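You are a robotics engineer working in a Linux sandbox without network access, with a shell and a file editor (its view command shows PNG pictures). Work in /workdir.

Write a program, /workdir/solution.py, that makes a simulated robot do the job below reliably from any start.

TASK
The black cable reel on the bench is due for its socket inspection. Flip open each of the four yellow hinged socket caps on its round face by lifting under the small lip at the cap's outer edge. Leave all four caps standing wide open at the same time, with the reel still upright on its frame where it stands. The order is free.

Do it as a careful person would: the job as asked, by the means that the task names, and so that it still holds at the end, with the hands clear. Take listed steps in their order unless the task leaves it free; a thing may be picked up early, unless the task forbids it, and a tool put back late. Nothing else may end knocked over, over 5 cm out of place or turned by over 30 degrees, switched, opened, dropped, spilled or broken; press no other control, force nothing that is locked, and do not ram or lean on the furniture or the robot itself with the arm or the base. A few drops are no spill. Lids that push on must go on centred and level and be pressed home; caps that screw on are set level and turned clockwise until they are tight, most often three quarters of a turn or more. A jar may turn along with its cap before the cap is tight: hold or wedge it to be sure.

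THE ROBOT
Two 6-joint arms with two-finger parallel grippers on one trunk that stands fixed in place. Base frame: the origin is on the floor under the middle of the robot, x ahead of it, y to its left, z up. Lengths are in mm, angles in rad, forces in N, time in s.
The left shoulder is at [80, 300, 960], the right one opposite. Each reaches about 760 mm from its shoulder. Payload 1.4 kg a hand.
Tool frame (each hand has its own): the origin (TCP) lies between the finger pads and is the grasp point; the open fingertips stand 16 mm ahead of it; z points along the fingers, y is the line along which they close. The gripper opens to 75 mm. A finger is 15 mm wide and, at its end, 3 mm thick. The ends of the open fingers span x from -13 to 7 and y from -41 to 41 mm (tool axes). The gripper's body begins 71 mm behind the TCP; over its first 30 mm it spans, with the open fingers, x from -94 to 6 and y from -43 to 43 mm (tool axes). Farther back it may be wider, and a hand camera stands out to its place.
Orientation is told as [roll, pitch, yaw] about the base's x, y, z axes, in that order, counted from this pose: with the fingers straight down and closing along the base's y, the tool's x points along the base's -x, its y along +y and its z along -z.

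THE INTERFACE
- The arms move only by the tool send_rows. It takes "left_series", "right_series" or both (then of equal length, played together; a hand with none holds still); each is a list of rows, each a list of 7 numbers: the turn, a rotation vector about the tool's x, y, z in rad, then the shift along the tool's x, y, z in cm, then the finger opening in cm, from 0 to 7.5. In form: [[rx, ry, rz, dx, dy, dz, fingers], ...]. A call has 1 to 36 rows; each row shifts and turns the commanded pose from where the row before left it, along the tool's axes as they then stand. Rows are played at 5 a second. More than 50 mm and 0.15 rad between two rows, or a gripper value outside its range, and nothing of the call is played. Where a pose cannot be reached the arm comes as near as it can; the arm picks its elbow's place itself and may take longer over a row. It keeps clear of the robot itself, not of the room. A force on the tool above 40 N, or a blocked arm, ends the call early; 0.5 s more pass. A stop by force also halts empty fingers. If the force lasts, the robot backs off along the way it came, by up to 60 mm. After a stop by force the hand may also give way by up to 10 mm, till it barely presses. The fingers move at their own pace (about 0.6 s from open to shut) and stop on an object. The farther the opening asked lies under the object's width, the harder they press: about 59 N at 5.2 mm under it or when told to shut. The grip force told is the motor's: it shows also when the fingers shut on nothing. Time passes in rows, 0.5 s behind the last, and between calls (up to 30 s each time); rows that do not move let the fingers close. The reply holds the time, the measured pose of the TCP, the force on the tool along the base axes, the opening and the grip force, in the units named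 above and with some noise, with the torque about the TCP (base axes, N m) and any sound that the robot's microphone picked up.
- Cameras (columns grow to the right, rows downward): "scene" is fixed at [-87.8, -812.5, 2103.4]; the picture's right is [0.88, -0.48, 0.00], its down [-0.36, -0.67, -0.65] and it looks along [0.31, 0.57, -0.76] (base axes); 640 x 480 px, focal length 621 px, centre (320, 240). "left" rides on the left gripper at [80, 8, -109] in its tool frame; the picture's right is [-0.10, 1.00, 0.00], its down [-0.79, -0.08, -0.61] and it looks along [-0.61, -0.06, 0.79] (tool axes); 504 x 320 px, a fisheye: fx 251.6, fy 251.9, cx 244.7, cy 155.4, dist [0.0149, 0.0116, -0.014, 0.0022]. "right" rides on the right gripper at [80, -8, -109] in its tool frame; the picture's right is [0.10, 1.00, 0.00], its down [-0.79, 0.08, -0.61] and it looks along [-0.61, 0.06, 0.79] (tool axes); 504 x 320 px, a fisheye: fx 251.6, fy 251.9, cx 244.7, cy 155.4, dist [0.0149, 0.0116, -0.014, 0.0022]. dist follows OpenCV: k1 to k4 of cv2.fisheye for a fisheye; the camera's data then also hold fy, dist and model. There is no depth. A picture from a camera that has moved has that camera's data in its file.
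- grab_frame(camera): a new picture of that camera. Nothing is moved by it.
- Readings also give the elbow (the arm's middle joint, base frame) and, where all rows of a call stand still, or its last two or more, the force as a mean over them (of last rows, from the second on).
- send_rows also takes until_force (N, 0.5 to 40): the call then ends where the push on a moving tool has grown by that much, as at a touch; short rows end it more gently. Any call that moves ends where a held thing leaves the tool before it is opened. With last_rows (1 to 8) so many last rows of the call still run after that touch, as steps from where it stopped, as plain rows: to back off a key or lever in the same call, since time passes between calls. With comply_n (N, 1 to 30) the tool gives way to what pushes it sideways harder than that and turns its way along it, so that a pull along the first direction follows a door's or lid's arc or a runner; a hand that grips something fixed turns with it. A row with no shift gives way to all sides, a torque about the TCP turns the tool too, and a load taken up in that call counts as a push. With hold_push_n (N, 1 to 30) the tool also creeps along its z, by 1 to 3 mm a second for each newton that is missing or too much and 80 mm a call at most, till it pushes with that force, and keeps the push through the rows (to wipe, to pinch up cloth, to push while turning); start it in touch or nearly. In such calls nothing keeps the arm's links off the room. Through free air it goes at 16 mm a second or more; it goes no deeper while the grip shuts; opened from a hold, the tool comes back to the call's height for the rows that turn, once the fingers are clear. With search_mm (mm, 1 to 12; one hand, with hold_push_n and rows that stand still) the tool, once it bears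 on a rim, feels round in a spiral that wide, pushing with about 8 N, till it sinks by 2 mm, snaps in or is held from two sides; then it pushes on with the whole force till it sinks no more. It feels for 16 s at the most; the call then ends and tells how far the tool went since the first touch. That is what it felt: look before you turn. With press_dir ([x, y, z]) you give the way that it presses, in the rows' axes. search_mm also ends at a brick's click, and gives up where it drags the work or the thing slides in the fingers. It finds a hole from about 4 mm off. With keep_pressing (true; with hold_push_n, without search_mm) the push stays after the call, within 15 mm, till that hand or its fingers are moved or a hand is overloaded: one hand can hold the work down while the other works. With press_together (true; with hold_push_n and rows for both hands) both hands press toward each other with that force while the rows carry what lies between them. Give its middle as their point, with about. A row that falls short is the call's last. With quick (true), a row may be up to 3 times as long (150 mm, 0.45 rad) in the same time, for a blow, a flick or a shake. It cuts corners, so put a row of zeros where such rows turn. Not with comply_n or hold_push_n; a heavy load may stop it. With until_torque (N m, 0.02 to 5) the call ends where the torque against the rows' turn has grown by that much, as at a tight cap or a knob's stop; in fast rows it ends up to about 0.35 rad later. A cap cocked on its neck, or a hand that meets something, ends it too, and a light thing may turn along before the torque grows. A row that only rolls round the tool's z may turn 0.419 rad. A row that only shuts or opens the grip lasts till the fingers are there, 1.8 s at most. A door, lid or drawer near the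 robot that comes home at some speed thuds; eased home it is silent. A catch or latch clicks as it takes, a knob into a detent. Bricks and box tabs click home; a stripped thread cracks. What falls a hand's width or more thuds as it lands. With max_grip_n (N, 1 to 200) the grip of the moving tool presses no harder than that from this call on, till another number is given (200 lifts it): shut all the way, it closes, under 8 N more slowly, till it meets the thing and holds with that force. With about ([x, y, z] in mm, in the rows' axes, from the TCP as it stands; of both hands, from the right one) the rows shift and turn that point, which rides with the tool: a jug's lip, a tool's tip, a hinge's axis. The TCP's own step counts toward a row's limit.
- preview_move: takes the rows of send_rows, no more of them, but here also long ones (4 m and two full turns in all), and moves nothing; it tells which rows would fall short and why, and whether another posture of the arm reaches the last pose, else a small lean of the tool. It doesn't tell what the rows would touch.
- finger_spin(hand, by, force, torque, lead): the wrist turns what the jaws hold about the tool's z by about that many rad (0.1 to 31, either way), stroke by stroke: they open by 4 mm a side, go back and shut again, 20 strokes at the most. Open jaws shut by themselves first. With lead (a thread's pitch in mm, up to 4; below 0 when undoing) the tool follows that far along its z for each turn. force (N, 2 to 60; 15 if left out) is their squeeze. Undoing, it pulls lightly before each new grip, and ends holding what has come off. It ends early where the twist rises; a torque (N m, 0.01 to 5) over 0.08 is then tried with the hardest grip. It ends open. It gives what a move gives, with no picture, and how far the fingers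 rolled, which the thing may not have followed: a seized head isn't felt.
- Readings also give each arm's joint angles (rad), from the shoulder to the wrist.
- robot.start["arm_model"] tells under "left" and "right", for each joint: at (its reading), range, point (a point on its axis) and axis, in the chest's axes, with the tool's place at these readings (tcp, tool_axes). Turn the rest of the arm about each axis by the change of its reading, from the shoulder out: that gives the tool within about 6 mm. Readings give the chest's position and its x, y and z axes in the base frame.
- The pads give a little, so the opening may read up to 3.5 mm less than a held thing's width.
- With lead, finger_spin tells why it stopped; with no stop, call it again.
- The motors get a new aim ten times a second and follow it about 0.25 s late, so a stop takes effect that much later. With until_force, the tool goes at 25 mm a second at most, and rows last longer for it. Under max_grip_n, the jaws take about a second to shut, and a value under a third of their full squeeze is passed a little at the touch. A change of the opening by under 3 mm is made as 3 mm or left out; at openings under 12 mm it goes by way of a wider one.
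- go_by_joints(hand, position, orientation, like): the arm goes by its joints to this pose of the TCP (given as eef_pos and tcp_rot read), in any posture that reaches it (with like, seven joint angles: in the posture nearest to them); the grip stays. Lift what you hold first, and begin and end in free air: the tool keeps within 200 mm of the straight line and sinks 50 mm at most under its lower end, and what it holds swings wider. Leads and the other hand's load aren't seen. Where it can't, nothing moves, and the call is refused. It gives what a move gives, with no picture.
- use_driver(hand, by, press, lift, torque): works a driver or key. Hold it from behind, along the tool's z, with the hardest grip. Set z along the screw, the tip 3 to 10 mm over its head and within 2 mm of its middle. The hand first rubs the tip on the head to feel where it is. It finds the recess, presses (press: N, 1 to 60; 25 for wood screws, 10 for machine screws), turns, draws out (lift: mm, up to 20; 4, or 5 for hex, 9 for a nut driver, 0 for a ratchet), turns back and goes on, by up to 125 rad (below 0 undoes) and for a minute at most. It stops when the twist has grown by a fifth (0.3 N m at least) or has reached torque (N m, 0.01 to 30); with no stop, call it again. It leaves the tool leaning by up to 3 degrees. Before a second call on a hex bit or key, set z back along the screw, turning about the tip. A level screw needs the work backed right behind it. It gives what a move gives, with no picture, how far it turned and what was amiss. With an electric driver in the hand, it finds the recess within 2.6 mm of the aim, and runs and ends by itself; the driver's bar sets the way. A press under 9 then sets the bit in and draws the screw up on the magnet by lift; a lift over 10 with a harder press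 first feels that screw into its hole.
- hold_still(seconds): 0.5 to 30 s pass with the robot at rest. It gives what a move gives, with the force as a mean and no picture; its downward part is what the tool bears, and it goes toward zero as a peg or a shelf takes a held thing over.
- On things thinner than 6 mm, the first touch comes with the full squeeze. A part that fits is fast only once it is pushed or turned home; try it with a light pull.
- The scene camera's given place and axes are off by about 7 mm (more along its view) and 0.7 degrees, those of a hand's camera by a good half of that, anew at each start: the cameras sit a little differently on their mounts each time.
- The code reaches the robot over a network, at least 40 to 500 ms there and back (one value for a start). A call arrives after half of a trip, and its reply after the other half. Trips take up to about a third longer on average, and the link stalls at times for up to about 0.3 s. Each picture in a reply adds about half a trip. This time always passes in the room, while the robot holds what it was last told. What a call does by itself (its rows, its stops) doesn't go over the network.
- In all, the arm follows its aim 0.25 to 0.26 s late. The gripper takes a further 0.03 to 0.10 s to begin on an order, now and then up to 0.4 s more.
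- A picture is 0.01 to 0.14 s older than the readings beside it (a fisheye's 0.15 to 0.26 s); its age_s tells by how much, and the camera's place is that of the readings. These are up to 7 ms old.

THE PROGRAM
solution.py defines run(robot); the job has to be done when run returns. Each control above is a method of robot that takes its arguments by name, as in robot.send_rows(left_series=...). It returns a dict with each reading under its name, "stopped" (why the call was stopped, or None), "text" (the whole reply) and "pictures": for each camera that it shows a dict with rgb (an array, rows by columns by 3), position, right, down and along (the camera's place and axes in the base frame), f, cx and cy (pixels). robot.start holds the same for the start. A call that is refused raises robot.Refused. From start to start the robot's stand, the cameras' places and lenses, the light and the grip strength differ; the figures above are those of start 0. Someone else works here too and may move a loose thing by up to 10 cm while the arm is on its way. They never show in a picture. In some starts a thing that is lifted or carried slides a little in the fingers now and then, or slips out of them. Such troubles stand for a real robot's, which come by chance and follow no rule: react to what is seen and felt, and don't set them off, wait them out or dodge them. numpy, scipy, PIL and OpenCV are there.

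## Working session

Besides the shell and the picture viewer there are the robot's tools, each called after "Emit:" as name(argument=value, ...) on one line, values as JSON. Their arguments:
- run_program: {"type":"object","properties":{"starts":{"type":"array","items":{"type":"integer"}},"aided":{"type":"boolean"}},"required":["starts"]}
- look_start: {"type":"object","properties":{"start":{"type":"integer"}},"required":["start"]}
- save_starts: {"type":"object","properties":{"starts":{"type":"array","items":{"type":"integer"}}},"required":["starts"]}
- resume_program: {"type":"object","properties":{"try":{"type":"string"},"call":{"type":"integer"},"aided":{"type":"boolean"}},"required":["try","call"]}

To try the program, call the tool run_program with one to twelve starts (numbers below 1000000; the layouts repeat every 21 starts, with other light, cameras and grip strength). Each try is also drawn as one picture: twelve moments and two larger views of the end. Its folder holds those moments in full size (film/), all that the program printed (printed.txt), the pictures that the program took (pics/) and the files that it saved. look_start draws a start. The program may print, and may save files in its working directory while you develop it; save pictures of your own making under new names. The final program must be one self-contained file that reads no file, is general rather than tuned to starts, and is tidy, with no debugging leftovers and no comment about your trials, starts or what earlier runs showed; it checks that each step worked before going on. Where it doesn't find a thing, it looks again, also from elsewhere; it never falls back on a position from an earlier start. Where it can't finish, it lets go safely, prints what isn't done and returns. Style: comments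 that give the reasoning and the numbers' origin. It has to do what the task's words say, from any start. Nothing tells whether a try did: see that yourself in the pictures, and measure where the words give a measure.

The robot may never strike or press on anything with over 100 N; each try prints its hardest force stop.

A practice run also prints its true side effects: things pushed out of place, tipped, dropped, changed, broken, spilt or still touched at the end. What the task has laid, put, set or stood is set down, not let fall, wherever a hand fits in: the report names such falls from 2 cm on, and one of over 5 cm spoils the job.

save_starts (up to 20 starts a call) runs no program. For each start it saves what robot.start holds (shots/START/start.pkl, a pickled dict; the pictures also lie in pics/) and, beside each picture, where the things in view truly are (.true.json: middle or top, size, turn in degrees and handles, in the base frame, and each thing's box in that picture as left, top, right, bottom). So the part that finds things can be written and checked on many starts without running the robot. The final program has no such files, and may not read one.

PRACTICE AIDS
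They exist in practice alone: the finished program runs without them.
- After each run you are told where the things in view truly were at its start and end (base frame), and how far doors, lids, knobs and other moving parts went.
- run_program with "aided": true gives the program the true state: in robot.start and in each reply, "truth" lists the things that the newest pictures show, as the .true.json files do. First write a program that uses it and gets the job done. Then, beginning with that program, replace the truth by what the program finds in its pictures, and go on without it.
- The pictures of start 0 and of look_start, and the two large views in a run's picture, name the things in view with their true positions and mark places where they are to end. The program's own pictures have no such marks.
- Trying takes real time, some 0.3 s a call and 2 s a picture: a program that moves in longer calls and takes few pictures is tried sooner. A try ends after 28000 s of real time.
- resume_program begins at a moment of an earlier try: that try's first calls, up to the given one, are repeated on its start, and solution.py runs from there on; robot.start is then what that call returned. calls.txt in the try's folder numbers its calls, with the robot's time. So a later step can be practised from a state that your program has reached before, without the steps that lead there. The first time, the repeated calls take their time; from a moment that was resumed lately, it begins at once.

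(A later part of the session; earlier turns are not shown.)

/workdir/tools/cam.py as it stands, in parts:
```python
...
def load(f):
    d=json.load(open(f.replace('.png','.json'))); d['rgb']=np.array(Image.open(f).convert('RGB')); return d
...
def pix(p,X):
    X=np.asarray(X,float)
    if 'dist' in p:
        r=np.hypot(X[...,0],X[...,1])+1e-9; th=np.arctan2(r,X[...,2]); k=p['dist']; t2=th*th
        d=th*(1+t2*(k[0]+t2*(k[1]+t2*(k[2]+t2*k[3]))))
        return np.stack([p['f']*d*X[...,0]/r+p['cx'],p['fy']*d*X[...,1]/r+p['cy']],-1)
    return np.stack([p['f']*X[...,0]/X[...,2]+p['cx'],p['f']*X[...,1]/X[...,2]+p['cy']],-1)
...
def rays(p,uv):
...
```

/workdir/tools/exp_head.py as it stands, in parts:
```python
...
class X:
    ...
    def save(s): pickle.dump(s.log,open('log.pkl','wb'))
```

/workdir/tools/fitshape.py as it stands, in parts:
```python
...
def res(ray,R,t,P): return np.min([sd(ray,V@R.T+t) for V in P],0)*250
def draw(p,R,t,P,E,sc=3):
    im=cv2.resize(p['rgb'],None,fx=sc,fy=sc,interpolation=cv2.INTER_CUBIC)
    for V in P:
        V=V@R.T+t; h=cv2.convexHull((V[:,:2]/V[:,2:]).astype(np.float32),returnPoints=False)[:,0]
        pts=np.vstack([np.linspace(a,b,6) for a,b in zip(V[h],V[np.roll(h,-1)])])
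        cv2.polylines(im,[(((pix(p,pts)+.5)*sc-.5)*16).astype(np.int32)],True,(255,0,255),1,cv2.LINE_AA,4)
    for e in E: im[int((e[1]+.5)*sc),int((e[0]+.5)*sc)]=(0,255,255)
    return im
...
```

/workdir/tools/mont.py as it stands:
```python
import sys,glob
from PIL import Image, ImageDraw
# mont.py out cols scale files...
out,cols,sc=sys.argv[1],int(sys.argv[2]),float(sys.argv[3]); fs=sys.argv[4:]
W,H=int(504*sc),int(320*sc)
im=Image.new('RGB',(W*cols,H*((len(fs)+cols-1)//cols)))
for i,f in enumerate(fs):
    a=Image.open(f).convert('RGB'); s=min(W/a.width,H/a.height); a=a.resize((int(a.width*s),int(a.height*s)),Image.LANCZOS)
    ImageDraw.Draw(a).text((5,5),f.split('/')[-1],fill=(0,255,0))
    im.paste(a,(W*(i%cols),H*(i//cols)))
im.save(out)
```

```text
truly, parts that move: cable reel first socket flap turns from 0 (shut) to 95 (open) degrees: 0.1 at the start, 0.1 to 0.1 on the way, 0.1 at the end; cable reel second socket flap turns from 0 (shut) to 95 (open) degrees: -0 at the start, -0 to -0 on the way, -0 at the end; cable reel third socket flap turns from 0 (shut) to 95 (open) degrees: -0 at the start, -0 to -0 on the way, -0 at the end; cable reel fourth socket flap turns from 0 (shut) to 95 (open) degrees: 0 at the start, 0 to 0 on the way, 0 at the end; tall carton long front flap turns from 0 (shut) to 190 (open) degrees: 96 at the start, 96 to 96 on the way, 96 at the end; staple gun lever turns from 0 (shut) to 22 (open) degrees: -0 at the start, -0 to -0 on the way, -0 at the end; paper roll stand far brake knob turns from 0 (shut) to 120 (open) degrees: -0 at the start, -0 to -0 on the way, -0 at the end; paper roll stand tear bar turns from 0 (shut) to 18 (open) degrees: -0 at the start, -0 to -0 on the way, -0 at the end
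up err [  1.1   0.4 -27.1] [-0.001  0.344  0.057]
up left t 2.4 [292.6, 302.7, 1032.9] [0.005, 0.002, 0.003] F [-0.4, 0.7, -2.3] w 75.1 q [-0.007, 0.038, 0.0, 1.576, 1.531, 1.576, -0.003] None
cal err [ 0.  -0.2 -3. ] [ 0.104  0.782 -0.121]
cal left t 3.6 [340.0, 249.8, 1117.0] [0.002, -0.45, -0.003] F [-5.3, 2.1, -6.8] w 75.1 q [0.201, -0.061, 0.0, 1.333, 1.426, 1.658, 0.178] None
look err [ 1.4  0.6 -0.1] [-0.24   0.454  0.168]
look left t 5.7 [381.4, 200.6, 1129.9] [-0.011, -1.032, -0.185] F [3.3, -1.0, 4.6] w 75.1 q [0.356, -0.398, 0.0, 1.854, 0.66, 1.705, 0.087] None
near err [-1.7  2.6 -2.2] [ 0.188  0.544 -0.053]
near left t 7.9 [588.3, 102.6, 1067.8] [0.003, -1.105, -0.201] F [-6.8, 3.6, -3.6] w 75.1 q [0.405, 0.387, 0.0, 1.381, 0.279, 1.756, 0.093] None
 err [-0.1 -0.1  0.2] [-0.025  0.005 -0.051]
 left t 10.2 [588.2, 102.5, 1068.0] [0.002, -1.105, -0.201] F [-1.5, 0.6, -1.5] w 0.0 q [0.405, 0.386, 0.0, 1.379, 0.279, 1.756, 0.093] None
home err [ 1.5 -0.2  1. ] [0.081 0.023 0.196]
home left t 12.4 [331.5, 299.8, 1101.0] [0.002, -0.785, 0.002] F [3.2, -0.7, 3.2] w 0.0 q [0.003, -0.457, 0.0, 1.838, 0.974, 1.576, 0.005] None
up err [  1.4  -0.7 -28.2] [-0.003  0.229 -0.057]
up right t 15.0 [292.3, -298.2, 1031.8] [0.005, 0.002, 0.011] F [-1.3, 1.0, -1.4] w 75.1 q [0.005, 0.035, 0.0, 1.585, 1.525, 1.566, -0.005] None
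cal err [-0.1  0.4 -2.9] [-0.104  0.553  0.121]
cal right t 16.3 [339.9, -249.6, 1117.1] [-0.002, -0.454, 0.003] F [-2.8, -0.4, -4.5] w 75.1 q [0.202, -0.065, 0.0, 1.339, 1.422, 1.66, 0.18] None
look err [-1.7 -1.5  4.3] [ 0.268 -0.006  0.25 ]
look right t 18.3 [378.3, -41.5, 1134.3] [0.009, -1.04, 0.194] F [-0.3, -1.4, 0.5] w 75.1 q [0.864, -0.045, 0.0, 1.546, 0.709, 2.128, 0.38] None
near err [-3.3  0.9  0. ] [-0.078  0.39   0.092]
near right t 20.6 [586.7, 60.9, 1070.0] [0.0, -1.108, 0.199] F [-9.2, -8.6, -4.3] w 75.1 q [0.698, 0.873, 0.0, 0.572, 0.642, 2.014, 0.237] None
 err [ 2.4 -0.1  3.6] [ 0.419 -0.56  -0.071]
 right t 23.0 [589.1, 60.8, 1073.6] [0.012, -1.119, 0.187] F [1.0, 2.2, 1.1] w 0.0 q [0.695, 0.88, 0.0, 0.553, 0.642, 2.012, 0.237] None
home err [4.  0.5 2.1] [-0.202 -0.493 -0.203]
home right t 25.5 [334.0, -299.5, 1102.1] [-0.005, -0.794, 0.0] F [2.3, 1.2, 1.9] w 0.0 q [0.007, -0.456, 0.0, 1.838, 0.965, 1.581, 0.005] None

start 9: the program ran to its end; ended at 22 s after 20 calls; force stops 0; side effects: none; picture: runs/005_start9/film.png
truly, at the start (base frame, mm): cable reel first socket flap middle [560.0, 68.0, 1096.0], turned to 0.1 degrees (shut 0.0, open 95.0); cable reel second socket flap middle [560.0, 36.0, 1041.0], turned to -0.0 degrees (shut 0.0, open 95.0); cable reel third socket flap middle [560.0, 91.0, 1009.0], turned to -0.0 degrees (shut 0.0, open 95.0); cable reel fourth socket flap middle [560.0, 123.0, 1064.0], turned to 0.0 degrees (shut 0.0, open 95.0); staple gun lever middle [288.0, -629.0, 914.0], turned to -0.0 degrees (shut 0.0, open 22.0); staple gun middle [359.0, -649.0, 914.0], turned -90.0 degrees; moulded foam insert middle [540.0, 535.0, 1006.0], turned -93.0 degrees; black-taped carton middle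 [545.0, 535.0, 980.0], turned -93.0 degrees; staple gun magazine slider middle [403.0, -753.0, 914.0], slid to 0.0 (shut 0.0, open 90.0); tall carton long front flap middle [344.0, 304.0, 653.0], turned to 96.0 degrees (shut 0.0, open 190.0); cable reel drum middle [637.0, 80.0, 1052.0], turned to 0.2 degrees (shut 0.0, open 360.0); black-taped carton long back flap middle [646.0, 530.0, 1079.0], turned to 42.0 degrees (shut 0.0, open 190.0); cable reel middle [643.0, 80.0, 1058.0], turned -90.0 degrees
truly, at the end (base frame, mm): cable reel first socket flap middle [560.0, 68.0, 1096.0], turned to 0.1 degrees (shut 0.0, open 95.0); cable reel second socket flap middle [560.0, 36.0, 1041.0], turned to -0.0 degrees (shut 0.0, open 95.0); cable reel third socket flap middle [560.0, 91.0, 1009.0], turned to -0.0 degrees (shut 0.0, open 95.0); cable reel fourth socket flap middle [560.0, 123.0, 1064.0], turned to 0.0 degrees (shut 0.0, open 95.0); black-taped carton middle [545.0, 535.0, 980.0], turned -93.0 degrees; cable reel drum middle [637.0, 80.0, 1052.0], turned to 0.2 degrees (shut 0.0, open 360.0); staple gun middle [359.0, -649.0, 914.0], turned -90.0 degrees; black-taped carton long back flap middle [646.0, 530.0, 1079.0], turned to 42.0 degrees (shut 0.0, open 190.0); stretch film dispenser middle [719.0, -287.0, 936.0], turned -52.0 degrees; cable reel middle [643.0, 80.0, 1058.0], turned -90.0 degrees
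truly, parts that move: cable reel first socket flap turns from 0 (shut) to 95 (open) degrees: 0.1 at the start, 0.1 to 0.1 on the way, 0.1 at the end; cable reel second socket flap turns from 0 (shut) to 95 (open) degrees: -0 at the start, -0 to -0 on the way, -0 at the end; cable reel third socket flap turns from 0 (shut) to 95 (open) degrees: -0 at the start, -0 to -0 on the way, -0 at the end; cable reel fourth socket flap turns from 0 (shut) to 95 (open) degrees: 0 at the start, 0 to 0 on the way, 0 at the end; staple gun lever turns from 0 (shut) to 22 (open) degrees: -0 at the start, -0 to -0 on the way, -0 at the end; staple gun magazine slider slides from 0 (shut) to 90 (open) mm: 0 at the start, 0 to 0 on the way, 0 at the end; tall carton long front flap turns from 0 (shut) to 190 (open) degrees: 96 at the start, 96 to 96 on the way, 96 at the end; cable reel drum turns from 0 (shut) to 360 (open) degrees: 0.2 at the start, 0.2 to 0.2 on the way, 0.2 at the end
up err [ 14.6  -0.1 -26.8] [ 0.001  0.115 -0.   ]
up left t 1.1 [305.1, 300.6, 1033.2] [0.007, 0.002, -0.009] F [0.3, -0.5, -0.9] w 74.9 q [0.003, 0.084, 0.0, 1.527, 1.532, 1.578, -0.005] None
cal err [ 0.3 -0.8 -1.6] [-0.255  0.496 -0.528]
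cal left t 2.3 [340.3, 249.2, 1118.4] [-0.005, -0.455, -0.007] F [-1.3, 0.5, -3.1] w 74.9 q [0.199, -0.063, 0.0, 1.332, 1.424, 1.649, 0.173] None
look err [ 1.  -0.2  0.8] [-0.243  0.279  0.332]
look left t 4.3 [381.0, 199.8, 1130.8] [-0.01, -1.035, -0.183] F [3.1, 0.0, 4.6] w 74.9 q [0.361, -0.401, 0.0, 1.854, 0.66, 1.712, 0.091] None
near err [-3.1  2.9 -6.9] [ 0.686  1.258 -0.19 ]
near left t 6.4 [486.9, 102.9, 1063.1] [0.016, -1.091, -0.215] F [-3.3, 1.8, -2.5] w 74.9 q [0.518, 0.042, 0.0, 1.806, 0.225, 1.855, 0.145] None
 err [ 1.7 -1.   3. ] [-0.397 -0.736  0.171]
 left t 8.7 [488.6, 101.9, 1066.1] [0.007, -1.105, -0.204] F [-2.0, 1.7, -2.2] w 0.0 q [0.52, 0.042, 0.0, 1.806, 0.211, 1.859, 0.147] None
home err [2.1 0.5 3.6] [ 0.36  -0.895  0.138]
home left t 10.8 [332.1, 300.5, 1103.6] [0.009, -0.801, -0.004] F [-1.2, -0.7, -1.0] w 0.0 q [0.003, -0.466, 0.0, 1.841, 0.965, 1.581, 0.0] None
up err [ 14.7  -0.2 -25.8] [-0.057  0.    -0.114]
up right t 11.9 [236.4, -462.3, 1034.2] [-0.004, 0.002, -0.007] F [0.6, 0.0, 1.1] w 74.9 q [-0.634, 0.024, 0.0, 1.585, 1.531, 1.576, -0.627] None
cal err [ 0.4  0.8 -4.2] [-0.157  0.667  0.325]
cal right t 13.5 [340.4, -249.2, 1115.8] [-0.003, -0.452, 0.007] F [-0.7, -1.2, -3.1] w 74.9 q [0.202, -0.061, 0.0, 1.34, 1.419, 1.66, 0.176] None
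look err [-0.5  0.   2.9] [0.378 0.19  0.267]
look right t 15.6 [379.5, -40.0, 1132.9] [0.014, -1.037, 0.19] F [2.3, 2.5, 3.8] w 74.9 q [0.862, -0.042, 0.0, 1.548, 0.705, 2.124, 0.38] None
near err [-2.6 -2.  -3.1] [-0.546  0.879 -0.224]
near right t 17.5 [487.4, 58.0, 1066.9] [-0.014, -1.098, 0.206] F [-5.2, -4.6, -3.2] w 74.9 q [0.836, 0.457, 0.0, 1.257, 0.426, 2.136, 0.323] None
 err [1.4 1.6 2.8] [ 0.612 -0.695  0.005]
 right t 19.9 [488.8, 59.6, 1069.7] [0.004, -1.112, 0.19] F [-1.9, -1.8, -1.5] w 0.0 q [0.838, 0.457, 0.0, 1.257, 0.412, 2.138, 0.323] None
home err [2.9 0.1 1.6] [-0.281 -0.608 -0.171]
home right t 22.2 [332.9, -299.9, 1101.6] [-0.007, -0.796, 0.002] F [-0.5, 1.0, -0.3] w 0.0 q [0.007, -0.461, 0.0, 1.843, 0.963, 1.581, 0.003] None

start 16: the program ran to its end; ended at 18 s after 20 calls; force stops 0; side effects: none; picture: runs/005_start16/film.png
truly, at the start (base frame, mm): cable reel first socket flap middle [660.0, 68.0, 1096.0], turned to 0.1 degrees (shut 0.0, open 95.0); cable reel second socket flap middle [660.0, 36.0, 1041.0], turned to -0.0 degrees (shut 0.0, open 95.0); cable reel third socket flap middle [660.0, 91.0, 1009.0], turned to -0.0 degrees (shut 0.0, open 95.0); cable reel fourth socket flap middle [660.0, 123.0, 1064.0], turned to 0.0 degrees (shut 0.0, open 95.0); tall carton long front flap middle [444.0, 304.0, 653.0], turned to 96.0 degrees (shut 0.0, open 190.0); staple gun lever middle [388.0, -629.0, 914.0], turned to -0.0 degrees (shut 0.0, open 22.0); paper roll stand far brake knob middle [246.0, 501.0, 605.0], turned to -0.0 degrees (shut 0.0, open 120.0); staple gun middle [459.0, -649.0, 914.0], turned -90.0 degrees; paper roll stand tear bar middle [20.0, 552.0, 754.0], turned to -0.0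 degrees (shut 0.0, open 18.0); moulded foam insert middle [640.0, 535.0, 1006.0], turned -93.0 degrees; tall carton short right flap middle [608.0, 200.0, 618.0], turned to 61.7 degrees (shut 0.0, open 190.0); black-taped carton middle [645.0, 535.0, 980.0], turned -93.0 degrees
truly, at the end (base frame, mm): cable reel first socket flap middle [660.0, 68.0, 1096.0], turned to 0.1 degrees (shut 0.0, open 95.0); cable reel second socket flap middle [660.0, 36.0, 1041.0], turned to -0.0 degrees (shut 0.0, open 95.0); cable reel third socket flap middle [660.0, 91.0, 1009.0], turned to -0.0 degrees (shut 0.0, open 95.0); cable reel fourth socket flap middle [660.0, 123.0, 1064.0], turned to 0.0 degrees (shut 0.0, open 95.0); staple gun lever middle [388.0, -629.0, 914.0], turned to -0.0 degrees (shut 0.0, open 22.0); staple gun middle [459.0, -649.0, 914.0], turned -90.0 degrees; moulded foam insert middle [640.0, 535.0, 1006.0], turned -93.0 degrees; black-taped carton middle [645.0, 535.0, 980.0], turned -93.0 degrees
truly, parts that move: cable reel first socket flap turns from 0 (shut) to 95 (open) degrees: 0.1 at the start, 0.1 to 0.1 on the way, 0.1 at the end; cable reel second socket flap turns from 0 (shut) to 95 (open) degrees: -0 at the start, -0 to -0 on the way, -0 at the end; cable reel third socket flap turns from 0 (shut) to 95 (open) degrees: -0 at the start, -0 to -0 on the way, -0 at the end; cable reel fourth socket flap turns from 0 (shut) to 95 (open) degrees: 0 at the start, 0 to 0 on the way, 0 at the end; tall carton long front flap turns from 0 (shut) to 190 (open) degrees: 96 at the start, 96 to 96 on the way, 96 at the end; staple gun lever turns from 0 (shut) to 22 (open) degrees: -0 at the start, -0 to -0 on the way, -0 at the end; paper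 roll stand far brake knob turns from 0 (shut) to 120 (open) degrees: -0 at the start, -0 to -0 on the way, -0 at the end; paper roll stand tear bar turns from 0 (shut) to 18 (open) degrees: -0 at the start, -0 to -0 on the way, -0 at the end
up err [  1.8  -0.1 -27.3] [-0.115  0.344  0.   ]
up left t 2.0 [292.8, 299.9, 1032.7] [-0.009, 0.004, 0.0] F [-2.0, 0.0, -2.8] w 75.0 q [-0.005, 0.04, 0.0, 1.576, 1.531, 1.562, -0.005] None
cal err [-0.4 -0.2 -2.6] [ 0.104  0.553 -0.236]
cal left t 2.9 [339.6, 249.8, 1117.4] [0.002, -0.454, -0.005] F [-4.1, 2.8, -6.5] w 75.0 q [0.201, -0.065, 0.0, 1.337, 1.424, 1.656, 0.176] None
look err [ 1.1 -0.1  1.4] [-0.242  0.28   0.045]
look left t 4.2 [381.1, 199.9, 1131.4] [-0.01, -1.035, -0.188] F [-0.9, -0.5, -0.2] w 75.0 q [0.358, -0.4, 0.0, 1.85, 0.661, 1.707, 0.087] None
near err [-1.4  2.4 -2.5] [0.089 0.447 0.137]
near left t 5.6 [588.6, 102.4, 1067.5] [0.0, -1.107, -0.195] F [4.1, -1.1, 1.4] w 75.0 q [0.405, 0.386, 0.0, 1.382, 0.274, 1.756, 0.094] None
 err [ 0.1 -0.4  0. ] [ 0.     0.    -0.115]
 left t 7.1 [588.7, 102.0, 1067.5] [0.0, -1.107, -0.197] F [-2.6, 1.8, -1.2] w 0.0 q [0.407, 0.387, 0.0, 1.382, 0.274, 1.758, 0.094] None
home err [2.5 0.5 2. ] [ 0.081 -0.378  0.253]
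home left t 8.6 [332.5, 300.5, 1102.0] [0.002, -0.792, 0.003] F [2.1, -2.7, -0.9] w 0.0 q [0.0, -0.459, 0.0, 1.84, 0.969, 1.576, 0.003] None
up err [  1.7  -0.3 -27.8] [ 0.058  0.516 -0.115]
up right t 10.6 [292.5, -302.6, 1032.2] [-0.003, 0.007, -0.002] F [-1.3, 0.2, -2.7] w 75.0 q [-0.007, 0.042, 0.0, 1.576, 1.531, 1.574, -0.005] None
cal err [-0.5 -0.3 -2.9] [-0.002  0.667  0.401]
cal right t 11.5 [339.5, -250.3, 1117.1] [0.0, -0.452, 0.007] F [-4.3, -1.6, -6.7] w 75.0 q [0.197, -0.066, 0.0, 1.339, 1.424, 1.653, 0.171] None
look err [-0.2  0.1  4.3] [ 0.429 -0.383  0.399]
look right t 12.8 [379.8, -39.9, 1134.3] [0.012, -1.047, 0.194] F [-0.3, -1.7, -1.4] w 75.0 q [0.864, -0.045, 0.0, 1.552, 0.695, 2.128, 0.375] None
near err [-2.7  0.1  0.9] [ 0.12   0.312 -0.064]
near right t 14.4 [587.3, 60.1, 1070.9] [0.007, -1.11, 0.19] F [-12.0, -9.8, -6.2] w 75.0 q [0.696, 0.867, 0.0, 0.579, 0.637, 2.012, 0.239] None
 err [ 1.9  0.3 -0.1] [ 0.199 -0.37  -0.029]
 right t 15.9 [589.2, 60.4, 1070.8] [0.012, -1.117, 0.185] F [-1.4, -1.5, -0.3] w 0.0 q [0.695, 0.873, 0.0, 0.576, 0.628, 2.012, 0.239] None
home err [3. 0. 2.] [-0.122 -0.493 -0.294]
home right t 17.7 [333.0, -300.0, 1102.0] [-0.003, -0.794, -0.003] F [3.7, 0.3, 3.5] w 0.0 q [0.005, -0.457, 0.0, 1.84, 0.967, 1.58, 0.005] None

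start 19: the program ran to its end; ended at 20 s after 20 calls; force stops 0; side effects: none; picture: runs/005_start19/film.png
truly, at the start (base frame, mm): cable reel first socket flap middle [610.0, 68.0, 1096.0], turned to 0.1 degrees (shut 0.0, open 95.0); cable reel second socket flap middle [610.0, 36.0, 1041.0], turned to -0.0 degrees (shut 0.0, open 95.0); cable reel third socket flap middle [610.0, 91.0, 1009.0], turned to -0.0 degrees (shut 0.0, open 95.0); cable reel fourth socket flap middle [610.0, 123.0, 1064.0], turned to 0.0 degrees (shut 0.0, open 95.0); tall carton long front flap middle [394.0, 304.0, 653.0], turned to 96.0 degrees (shut 0.0, open 190.0); staple gun lever middle [338.0, -629.0, 914.0], turned to -0.0 degrees (shut 0.0, open 22.0); staple gun middle [409.0, -649.0, 914.0], turned -90.0 degrees; paper roll stand far brake knob middle [196.0, 501.0, 605.0], turned to -0.0 degrees (shut 0.0, open 120.0); moulded foam insert middle [590.0, 535.0, 1006.0], turned -93.0 degrees; black-taped carton middle [595.0, 535.0, 980.0], turned -93.0 degrees; tall carton short right flap middle [558.0, 200.0, 618.0], turned to 61.7 degrees (shut 0.0, open 190.0); paper roll stand tear bar middle [-30.0, 552.0, 754.0], turned to -0.0 degrees (shut 0.0, open 18.0); stretch film dispenser middle [769.0, -287.0, 936.0], turned -52.0 degrees
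truly, at the end (base frame, mm): cable reel first socket flap middle [610.0, 68.0, 1096.0], turned to 0.1 degrees (shut 0.0, open 95.0); cable reel second socket flap middle [610.0, 36.0, 1041.0], turned to -0.0 degrees (shut 0.0, open 95.0); cable reel third socket flap middle [610.0, 91.0, 1009.0], turned to -0.0 degrees (shut 0.0, open 95.0); cable reel fourth socket flap middle [610.0, 123.0, 1064.0], turned to 0.0 degrees (shut 0.0, open 95.0); staple gun lever middle [338.0, -629.0, 914.0], turned to -0.0 degrees (shut 0.0, open 22.0); moulded foam insert middle [590.0, 535.0, 1006.0], turned -93.0 degrees; black-taped carton middle [595.0, 535.0, 980.0], turned -93.0 degrees; staple gun middle [409.0, -649.0, 914.0], turned -90.0 degrees; cable reel drum middle [687.0, 80.0, 1052.0], turned to 0.2 degrees (shut 0.0, open 360.0); black-taped carton long back flap middle [696.0, 530.0, 1079.0], turned to 42.0 degrees (shut 0.0, open 190.0); stretch film dispenser middle [769.0, -287.0, 936.0], turned -52.0 degrees
truly, parts that move: cable reel first socket flap turns from 0 (shut) to 95 (open) degrees: 0.1 at the start, 0.1 to 0.1 on the way, 0.1 at the end; cable reel second socket flap turns from 0 (shut) to 95 (open) degrees: -0 at the start, -0 to -0 on the way, -0 at the end; cable reel third socket flap turns from 0 (shut) to 95 (open) degrees: -0 at the start, -0 to -0 on the way, -0 at the end; cable reel fourth socket flap turns from 0 (shut) to 95 (open) degrees: 0 at the start, 0 to 0 on the way, 0 at the end; tall carton long front flap turns from 0 (shut) to 190 (open) degrees: 96 at the start, 96 to 96 on the way, 96 at the end; staple gun lever turns from 0 (shut) to 22 (open) degrees: -0 at the start, -0 to -0 on the way, -0 at the end; paper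 roll stand far brake knob turns from 0 (shut) to 120 (open) degrees: -0 at the start, -0 to -0 on the way, -0 at the end; tall carton short right flap turns from 0 (shut) to 190 (open) degrees: 61.7 at the start, 61.7 to 61.7 on the way, 61.7 at the end
up err [  1.3  -0.1 -28.4] [0.003 0.401 0.057]
up left t 2.2 [292.7, 300.5, 1031.6] [0.009, 0.004, -0.007] F [-0.6, 0.9, -3.2] w 75.0 q [0.005, 0.037, 0.0, 1.583, 1.525, 1.58, -0.002] None
cal err [-0.8 -0.4 -3.6] [ 0.156  0.839 -0.211]
cal left t 3.2 [339.2, 249.6, 1116.4] [0.003, -0.449, -0.005] F [-1.0, 0.6, -3.0] w 75.0 q [0.202, -0.063, 0.0, 1.337, 1.426, 1.658, 0.178] None
look err [ 0.7 -0.2  1. ] [-0.48   0.441  0.003]
look left t 4.7 [380.7, 199.8, 1131.0] [-0.019, -1.033, -0.181] F [2.7, -0.6, 3.3] w 75.0 q [0.356, -0.4, 0.0, 1.85, 0.665, 1.702, 0.091] None
near err [-2.3  2.  -2.8] [ 0.26   0.762 -0.288]
near left t 6.2 [537.7, 102.0, 1067.2] [0.004, -1.101, -0.206] F [-4.4, 3.2, -2.5] w 75.0 q [0.456, 0.208, 0.0, 1.613, 0.236, 1.796, 0.115] None
 err [-0.3 -0.1  0.2] [ 0.127 -0.027  0.141]
 left t 8.0 [537.4, 101.9, 1067.4] [0.009, -1.101, -0.208] F [-1.9, 1.0, -1.1] w 0.0 q [0.457, 0.206, 0.0, 1.613, 0.236, 1.801, 0.115] None
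home err [1.8 0.7 2.6] [ 0.203 -0.893  0.491]
home left t 9.5 [331.8, 300.7, 1102.6] [0.005, -0.801, 0.005] F [3.2, 0.3, 3.3] w 0.0 q [0.003, -0.468, 0.0, 1.847, 0.962, 1.581, 0.005] None
up err [  2.6   0.8 -25.1] [-0.     0.229  0.115]
up right t 11.8 [296.8, -299.8, 1034.9] [0.003, -0.012, 0.002] F [-1.2, 0.1, -1.7] w 75.0 q [-0.002, 0.042, 0.0, 1.562, 1.525, 1.567, -0.003] None
cal err [-0.3 -0.7 -2.5] [0.258 0.667 0.012]
cal right t 12.8 [339.7, -250.7, 1117.5] [0.005, -0.452, -0.002] F [2.2, 0.2, 0.5] w 75.0 q [0.195, -0.065, 0.0, 1.335, 1.426, 1.653, 0.178] None
look err [-0.1 -0.6  1.2] [-0.211  0.015 -0.024]
look right t 14.3 [379.9, -40.6, 1131.2] [-0.007, -1.038, 0.203] F [1.4, 0.5, 2.5] w 75.0 q [0.866, -0.037, 0.0, 1.548, 0.705, 2.135, 0.379] None
near err [-2.5  0.4 -3.1] [-0.108  0.15   0.11 ]
near right t 15.9 [537.5, 60.4, 1066.9] [-0.003, -1.112, 0.202] F [-5.2, -3.8, -3.4] w 75.0 q [0.763, 0.613, 0.0, 1.031, 0.454, 2.07, 0.272] None
 err [0.1 0.4 5.1] [ 0.304 -0.231  0.056]
 right t 17.6 [537.6, 60.8, 1072.0] [0.007, -1.117, 0.194] F [-2.9, -3.1, -1.5] w 0.0 q [0.763, 0.614, 0.0, 1.016, 0.463, 2.07, 0.272] None
home err [ 1.8  0.5 -1.1] [-0.123  0.366  0.165]
home right t 19.5 [331.8, -299.5, 1098.9] [-0.003, -0.779, 0.005] F [2.5, 1.8, 3.7] w 0.0 q [0.003, -0.452, 0.0, 1.841, 0.976, 1.573, -0.002] None
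```

```bash
cd /workdir; ls runs/005_start1/pics/*.png | tr '\n' ' '; python3 tools/mont.py view/a.png 4 0.9 $(for s in 1 3 5 7 9 16 19; do ls runs/005_start$s/pics/*_left.png | sed -n '2,3p'; ls runs/005_start$s/pics/*_right.png | sed -n '2p;5p'; done)
```

```text
runs/005_start1/pics/000_left.png runs/005_start1/pics/000_right.png runs/005_start1/pics/000_scene.png runs/005_start1/pics/003_left.png runs/005_start1/pics/005_left.png runs/005_start1/pics/008_left.png runs/005_start1/pics/010_left.png runs/005_start1/pics/015_right.png runs/005_start1/pics/017_right.png runs/005_start1/pics/019_right.png runs/005_start1/pics/022_right.png 
```

View /workdir/view/a.png

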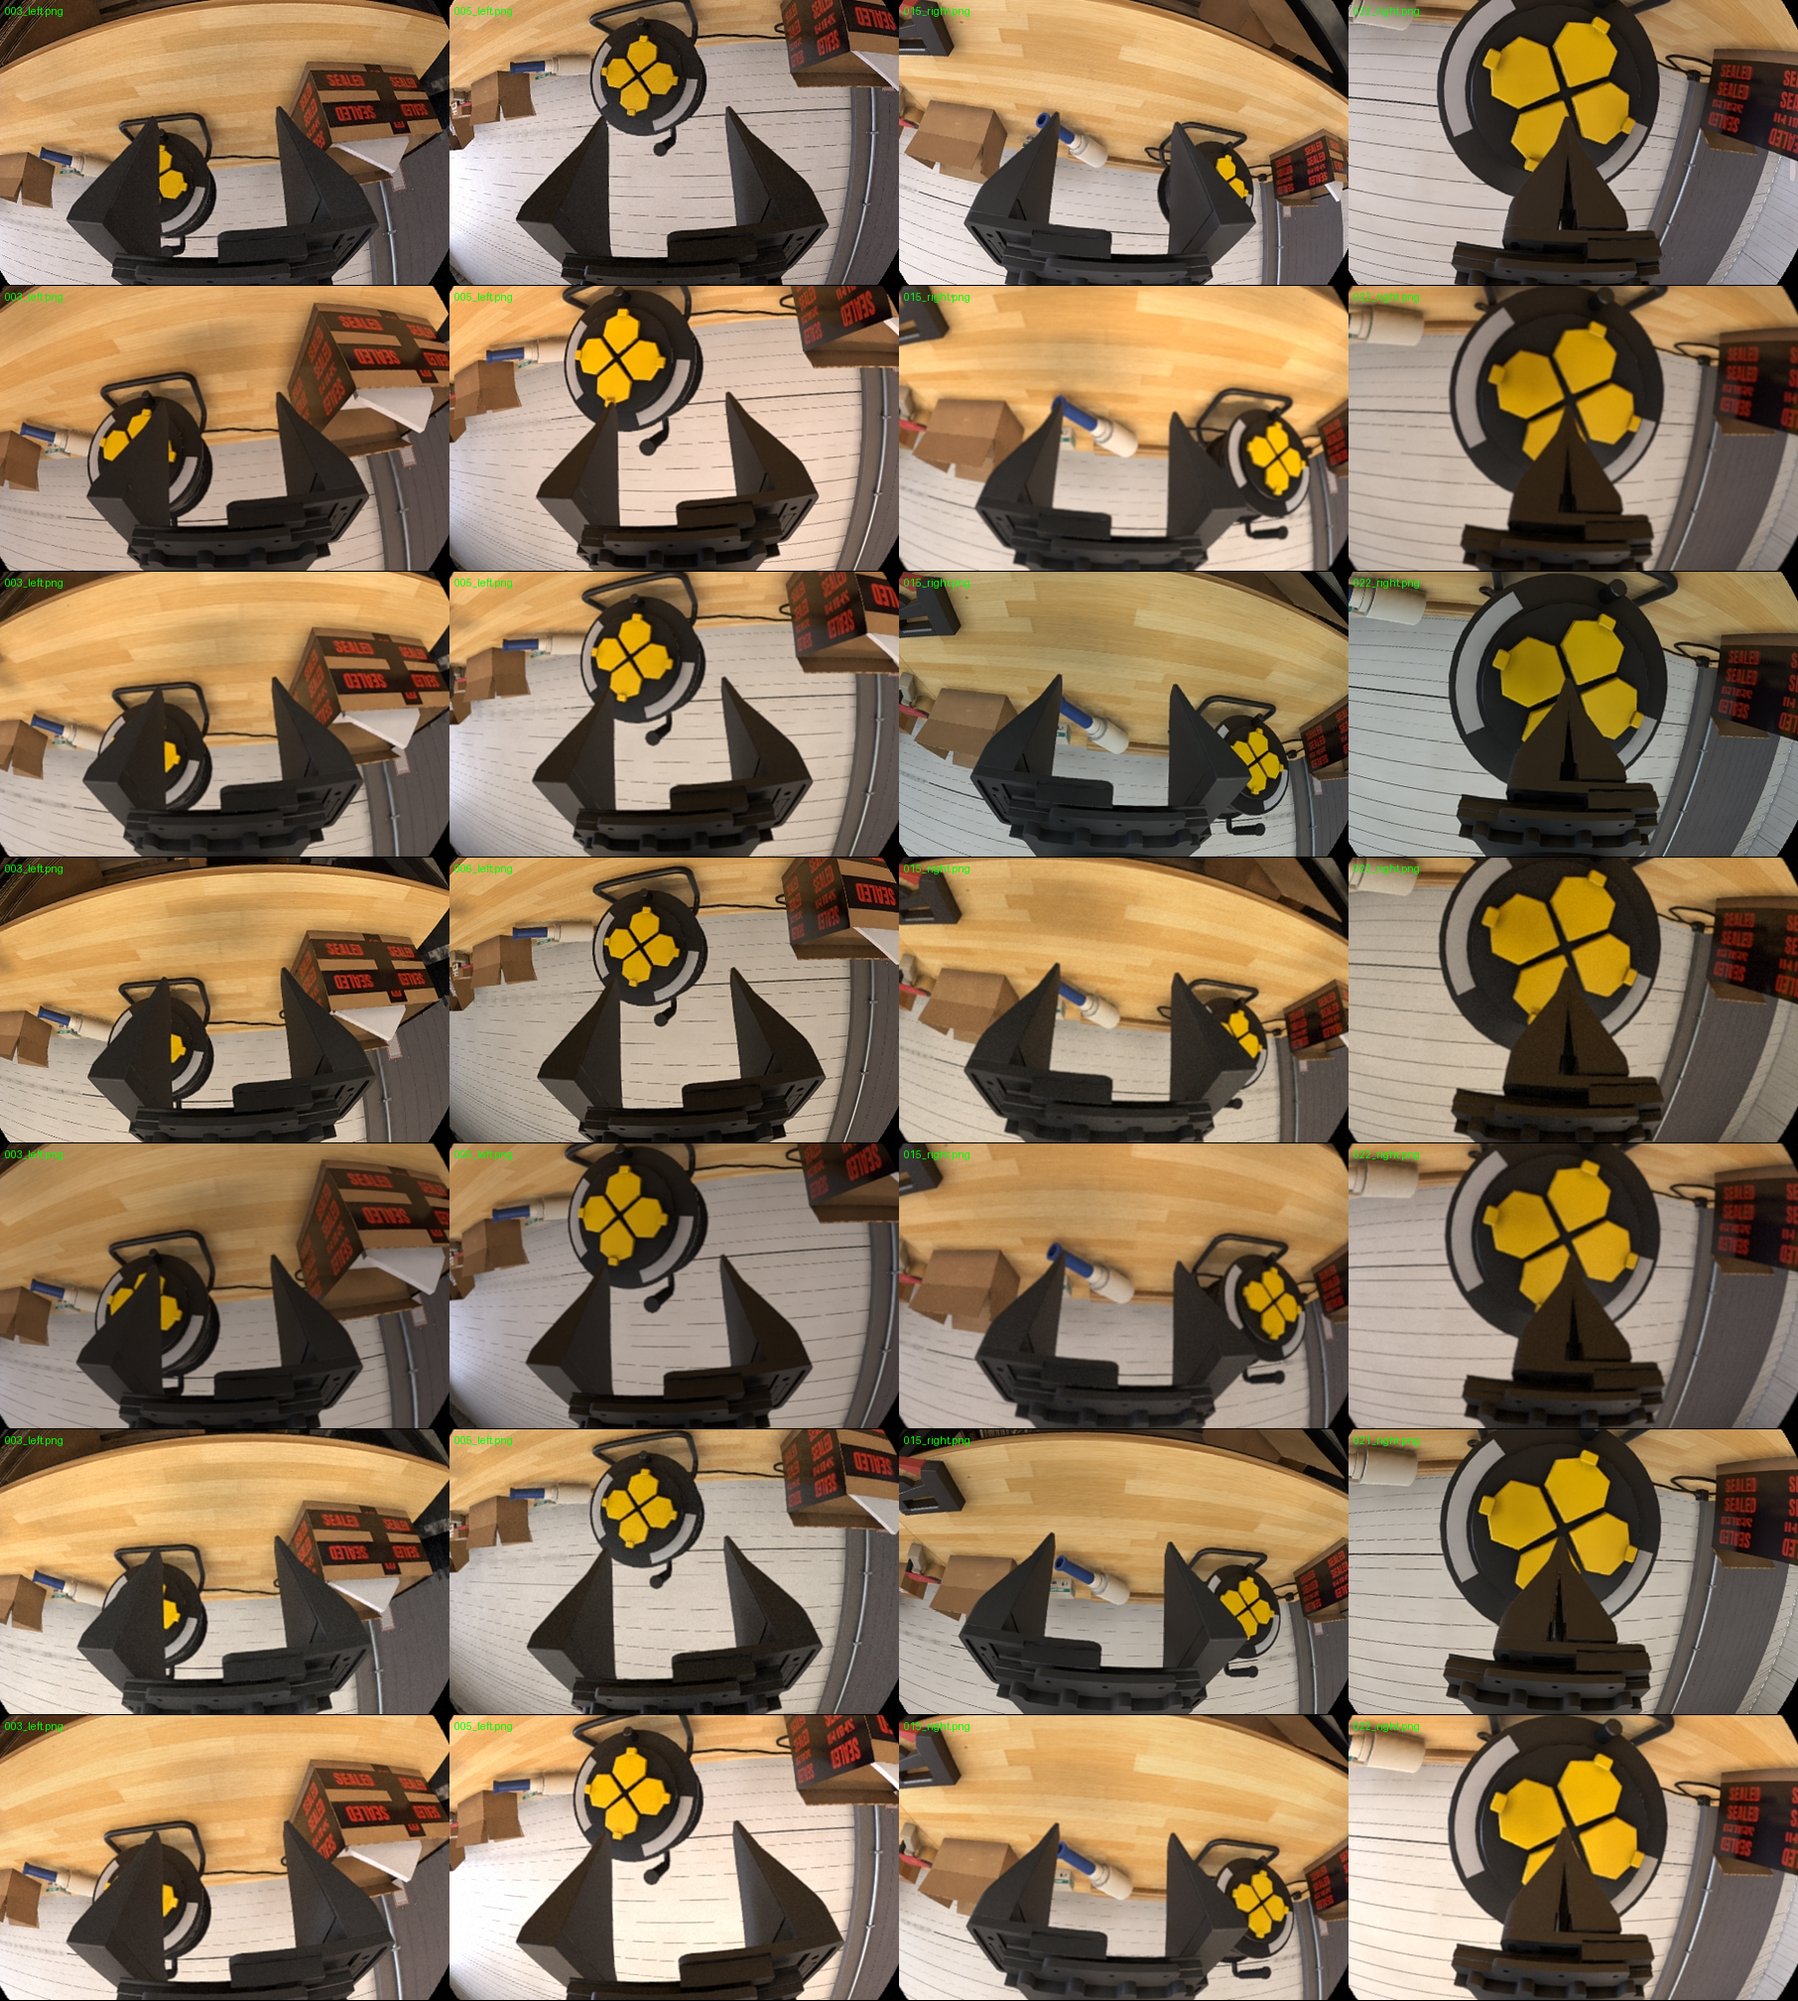

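```bash
cd /workdir; cat > tools/fitfinger.py <<'E'
import sys,glob; sys.path.insert(0,'tools')
from fitshape import *
CAM={'left':(np.array([80.3,8.05,-109.2]),np.array([[-0.0974,0.9952,0],[-0.7876,-0.0771,-0.6114],[-0.6085,-0.0596,0.7913]]).T),
     'right':(np.array([80.3,-8.05,-109.2]),np.array([[0.0974,0.9952,0],[-0.7876,0.0771,-0.6114],[-0.6085,0.0596,0.7913]]).T)}
def finger(sh,sg,w):
    xa,xb,t0,ta,tb,sl,xr=sh
    V=np.array([(xa,0,16),(xa,t0,16),(xb,0,16),(xb,t0,16),(xr,0,-8),(xr,ta,-8),(xb-24*sl,0,-8),(xb-24*sl,tb,-8)])
    return V*[1,sg,1]+[0,sg*w/2,0]
def fedges(p,hand,w,sg):
    c,A=CAM[hand]; tip=pix(p,(np.array([6,sg*(w/2+1),16])-c)@A)
    g=cv2.cvtColor(p['rgb'],cv2.COLOR_RGB2GRAY); x0,y0=int(tip[0])-30,int(tip[1])-20
    roi=cv2.GaussianBlur(g[y0:y0+60,x0:x0+60],(0,0),0.7); th,m=cv2.threshold(roi,0,1,cv2.THRESH_BINARY_INV+cv2.THRESH_OTSU)
    n,l,s,_=cv2.connectedComponentsWithStats(m); m=(l==1+np.argmax(s[1:,4])).astype(np.uint8)
    cs,_=cv2.findContours(m,cv2.RETR_LIST,cv2.CHAIN_APPROX_NONE); P=np.vstack([c[:,0] for c in cs]).astype(float)
    b=cv2.GaussianBlur(m.astype(np.float32),(0,0),1.5); gy,gx=np.gradient(b)
    P=P[P[:,1]<P[:,1].min()+26]
    I=P.astype(int); N=-np.c_[gx[I[:,1],I[:,0]],gy[I[:,1],I[:,0]]]; N/=np.linalg.norm(N,axis=1,keepdims=True)+1e-9
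    P+=[x0,y0]
    s=np.arange(-2.5,3.6,0.25); Q=P[:,None]+N[:,None]*s[None,:,None]
    Y=-map_coordinates(g.astype(float),[Q[...,1],Q[...,0]],order=1)
    hi=Y[:,:3].mean(1); lo=Y[:,-3:].mean(1); fr=np.clip((Y-lo[:,None])/(hi-lo+1e-6)[:,None],0,1)
    off=s[0]-0.125+fr.sum(1)*0.25
    return (P+N*off[:,None])[hi-lo>40]
if __name__=='__main__':
    items=[(f'shots/{s}/pics/000_left.png','left') for s in (0,3,6,9,12,15,21)]+[(sorted(glob.glob(f'runs/005_start{s}/pics/*_right.png'))[1],'right') for s in (1,5,7,16,19)]+[(sorted(glob.glob(f'runs/005_start{s}/pics/*_left.png'))[2],'left') for s in (1,7,16)]
    D=[]
    for f,h in items:
        p=load(f); E=np.vstack([fedges(p,h,75,sg) for sg in (1,-1)]); D.append((p,h,E,rays(p,E)))
    def sol(sh,h,d): c,A=CAM[h]; return [(finger(sh,sg,75)-c-d)@A for sg in (1,-1)]
    sh0=np.array([6,-4,2,7,7,1,6.5])
    def f(x): return np.concatenate([res(r,np.eye(3),0,sol(x[:7],h,x[7+3*i:10+3*i])) for i,(p,h,E,r) in enumerate(D)]+[(x[:7]-sh0)*[50,.1,.1,.1,.1,1,50],x[7:]*0.02])
    x=np.r_[sh0,np.zeros(3*len(D))]
    for fs in (5,0.5): x=least_squares(f,x,loss='cauchy',f_scale=fs,max_nfev=30).x
    print(x[:7]); d=x[7:].reshape(-1,3); print(d.T,d.mean(0),d.std(0)); ims=[]
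    for i,(p,h,E,r) in enumerate(D[:12]):
        im=draw(p,np.eye(3),0,sol(x[:7],h,d[i]),E,sc=5); ims.append(im[500:850,700:1700][:,np.r_[50:350,700:1000]])
    Image.fromarray(np.vstack([np.hstack(ims[i:i+3]) for i in (0,3,6,9)])).save('view/a.png')
E
python3 tools/fitfinger.py
```

```text
[8.07 0.42 2.64 8.22 4.69 3.52 6.5 ]
[[ -4.91   1.87   2.84   2.55   0.03  -0.49  -5.28  -6.05   0.24  -0.58  -0.47   3.06 -16.72 -18.59 -11.45]
 [  1.7   -1.53  -0.58   3.31   3.19  -1.59  -3.07   0.4    0.4    0.57   4.82   2.01  -3.85  -5.8   -3.16]
 [  6.9   -1.18  -5.07   3.75   3.56   4.64   0.87   2.21  -3.46   1.81  -0.73  -0.81 -17.96 -10.97 -18.14]] [-3.6  -0.21 -2.31] [6.73 2.88 7.47]
```

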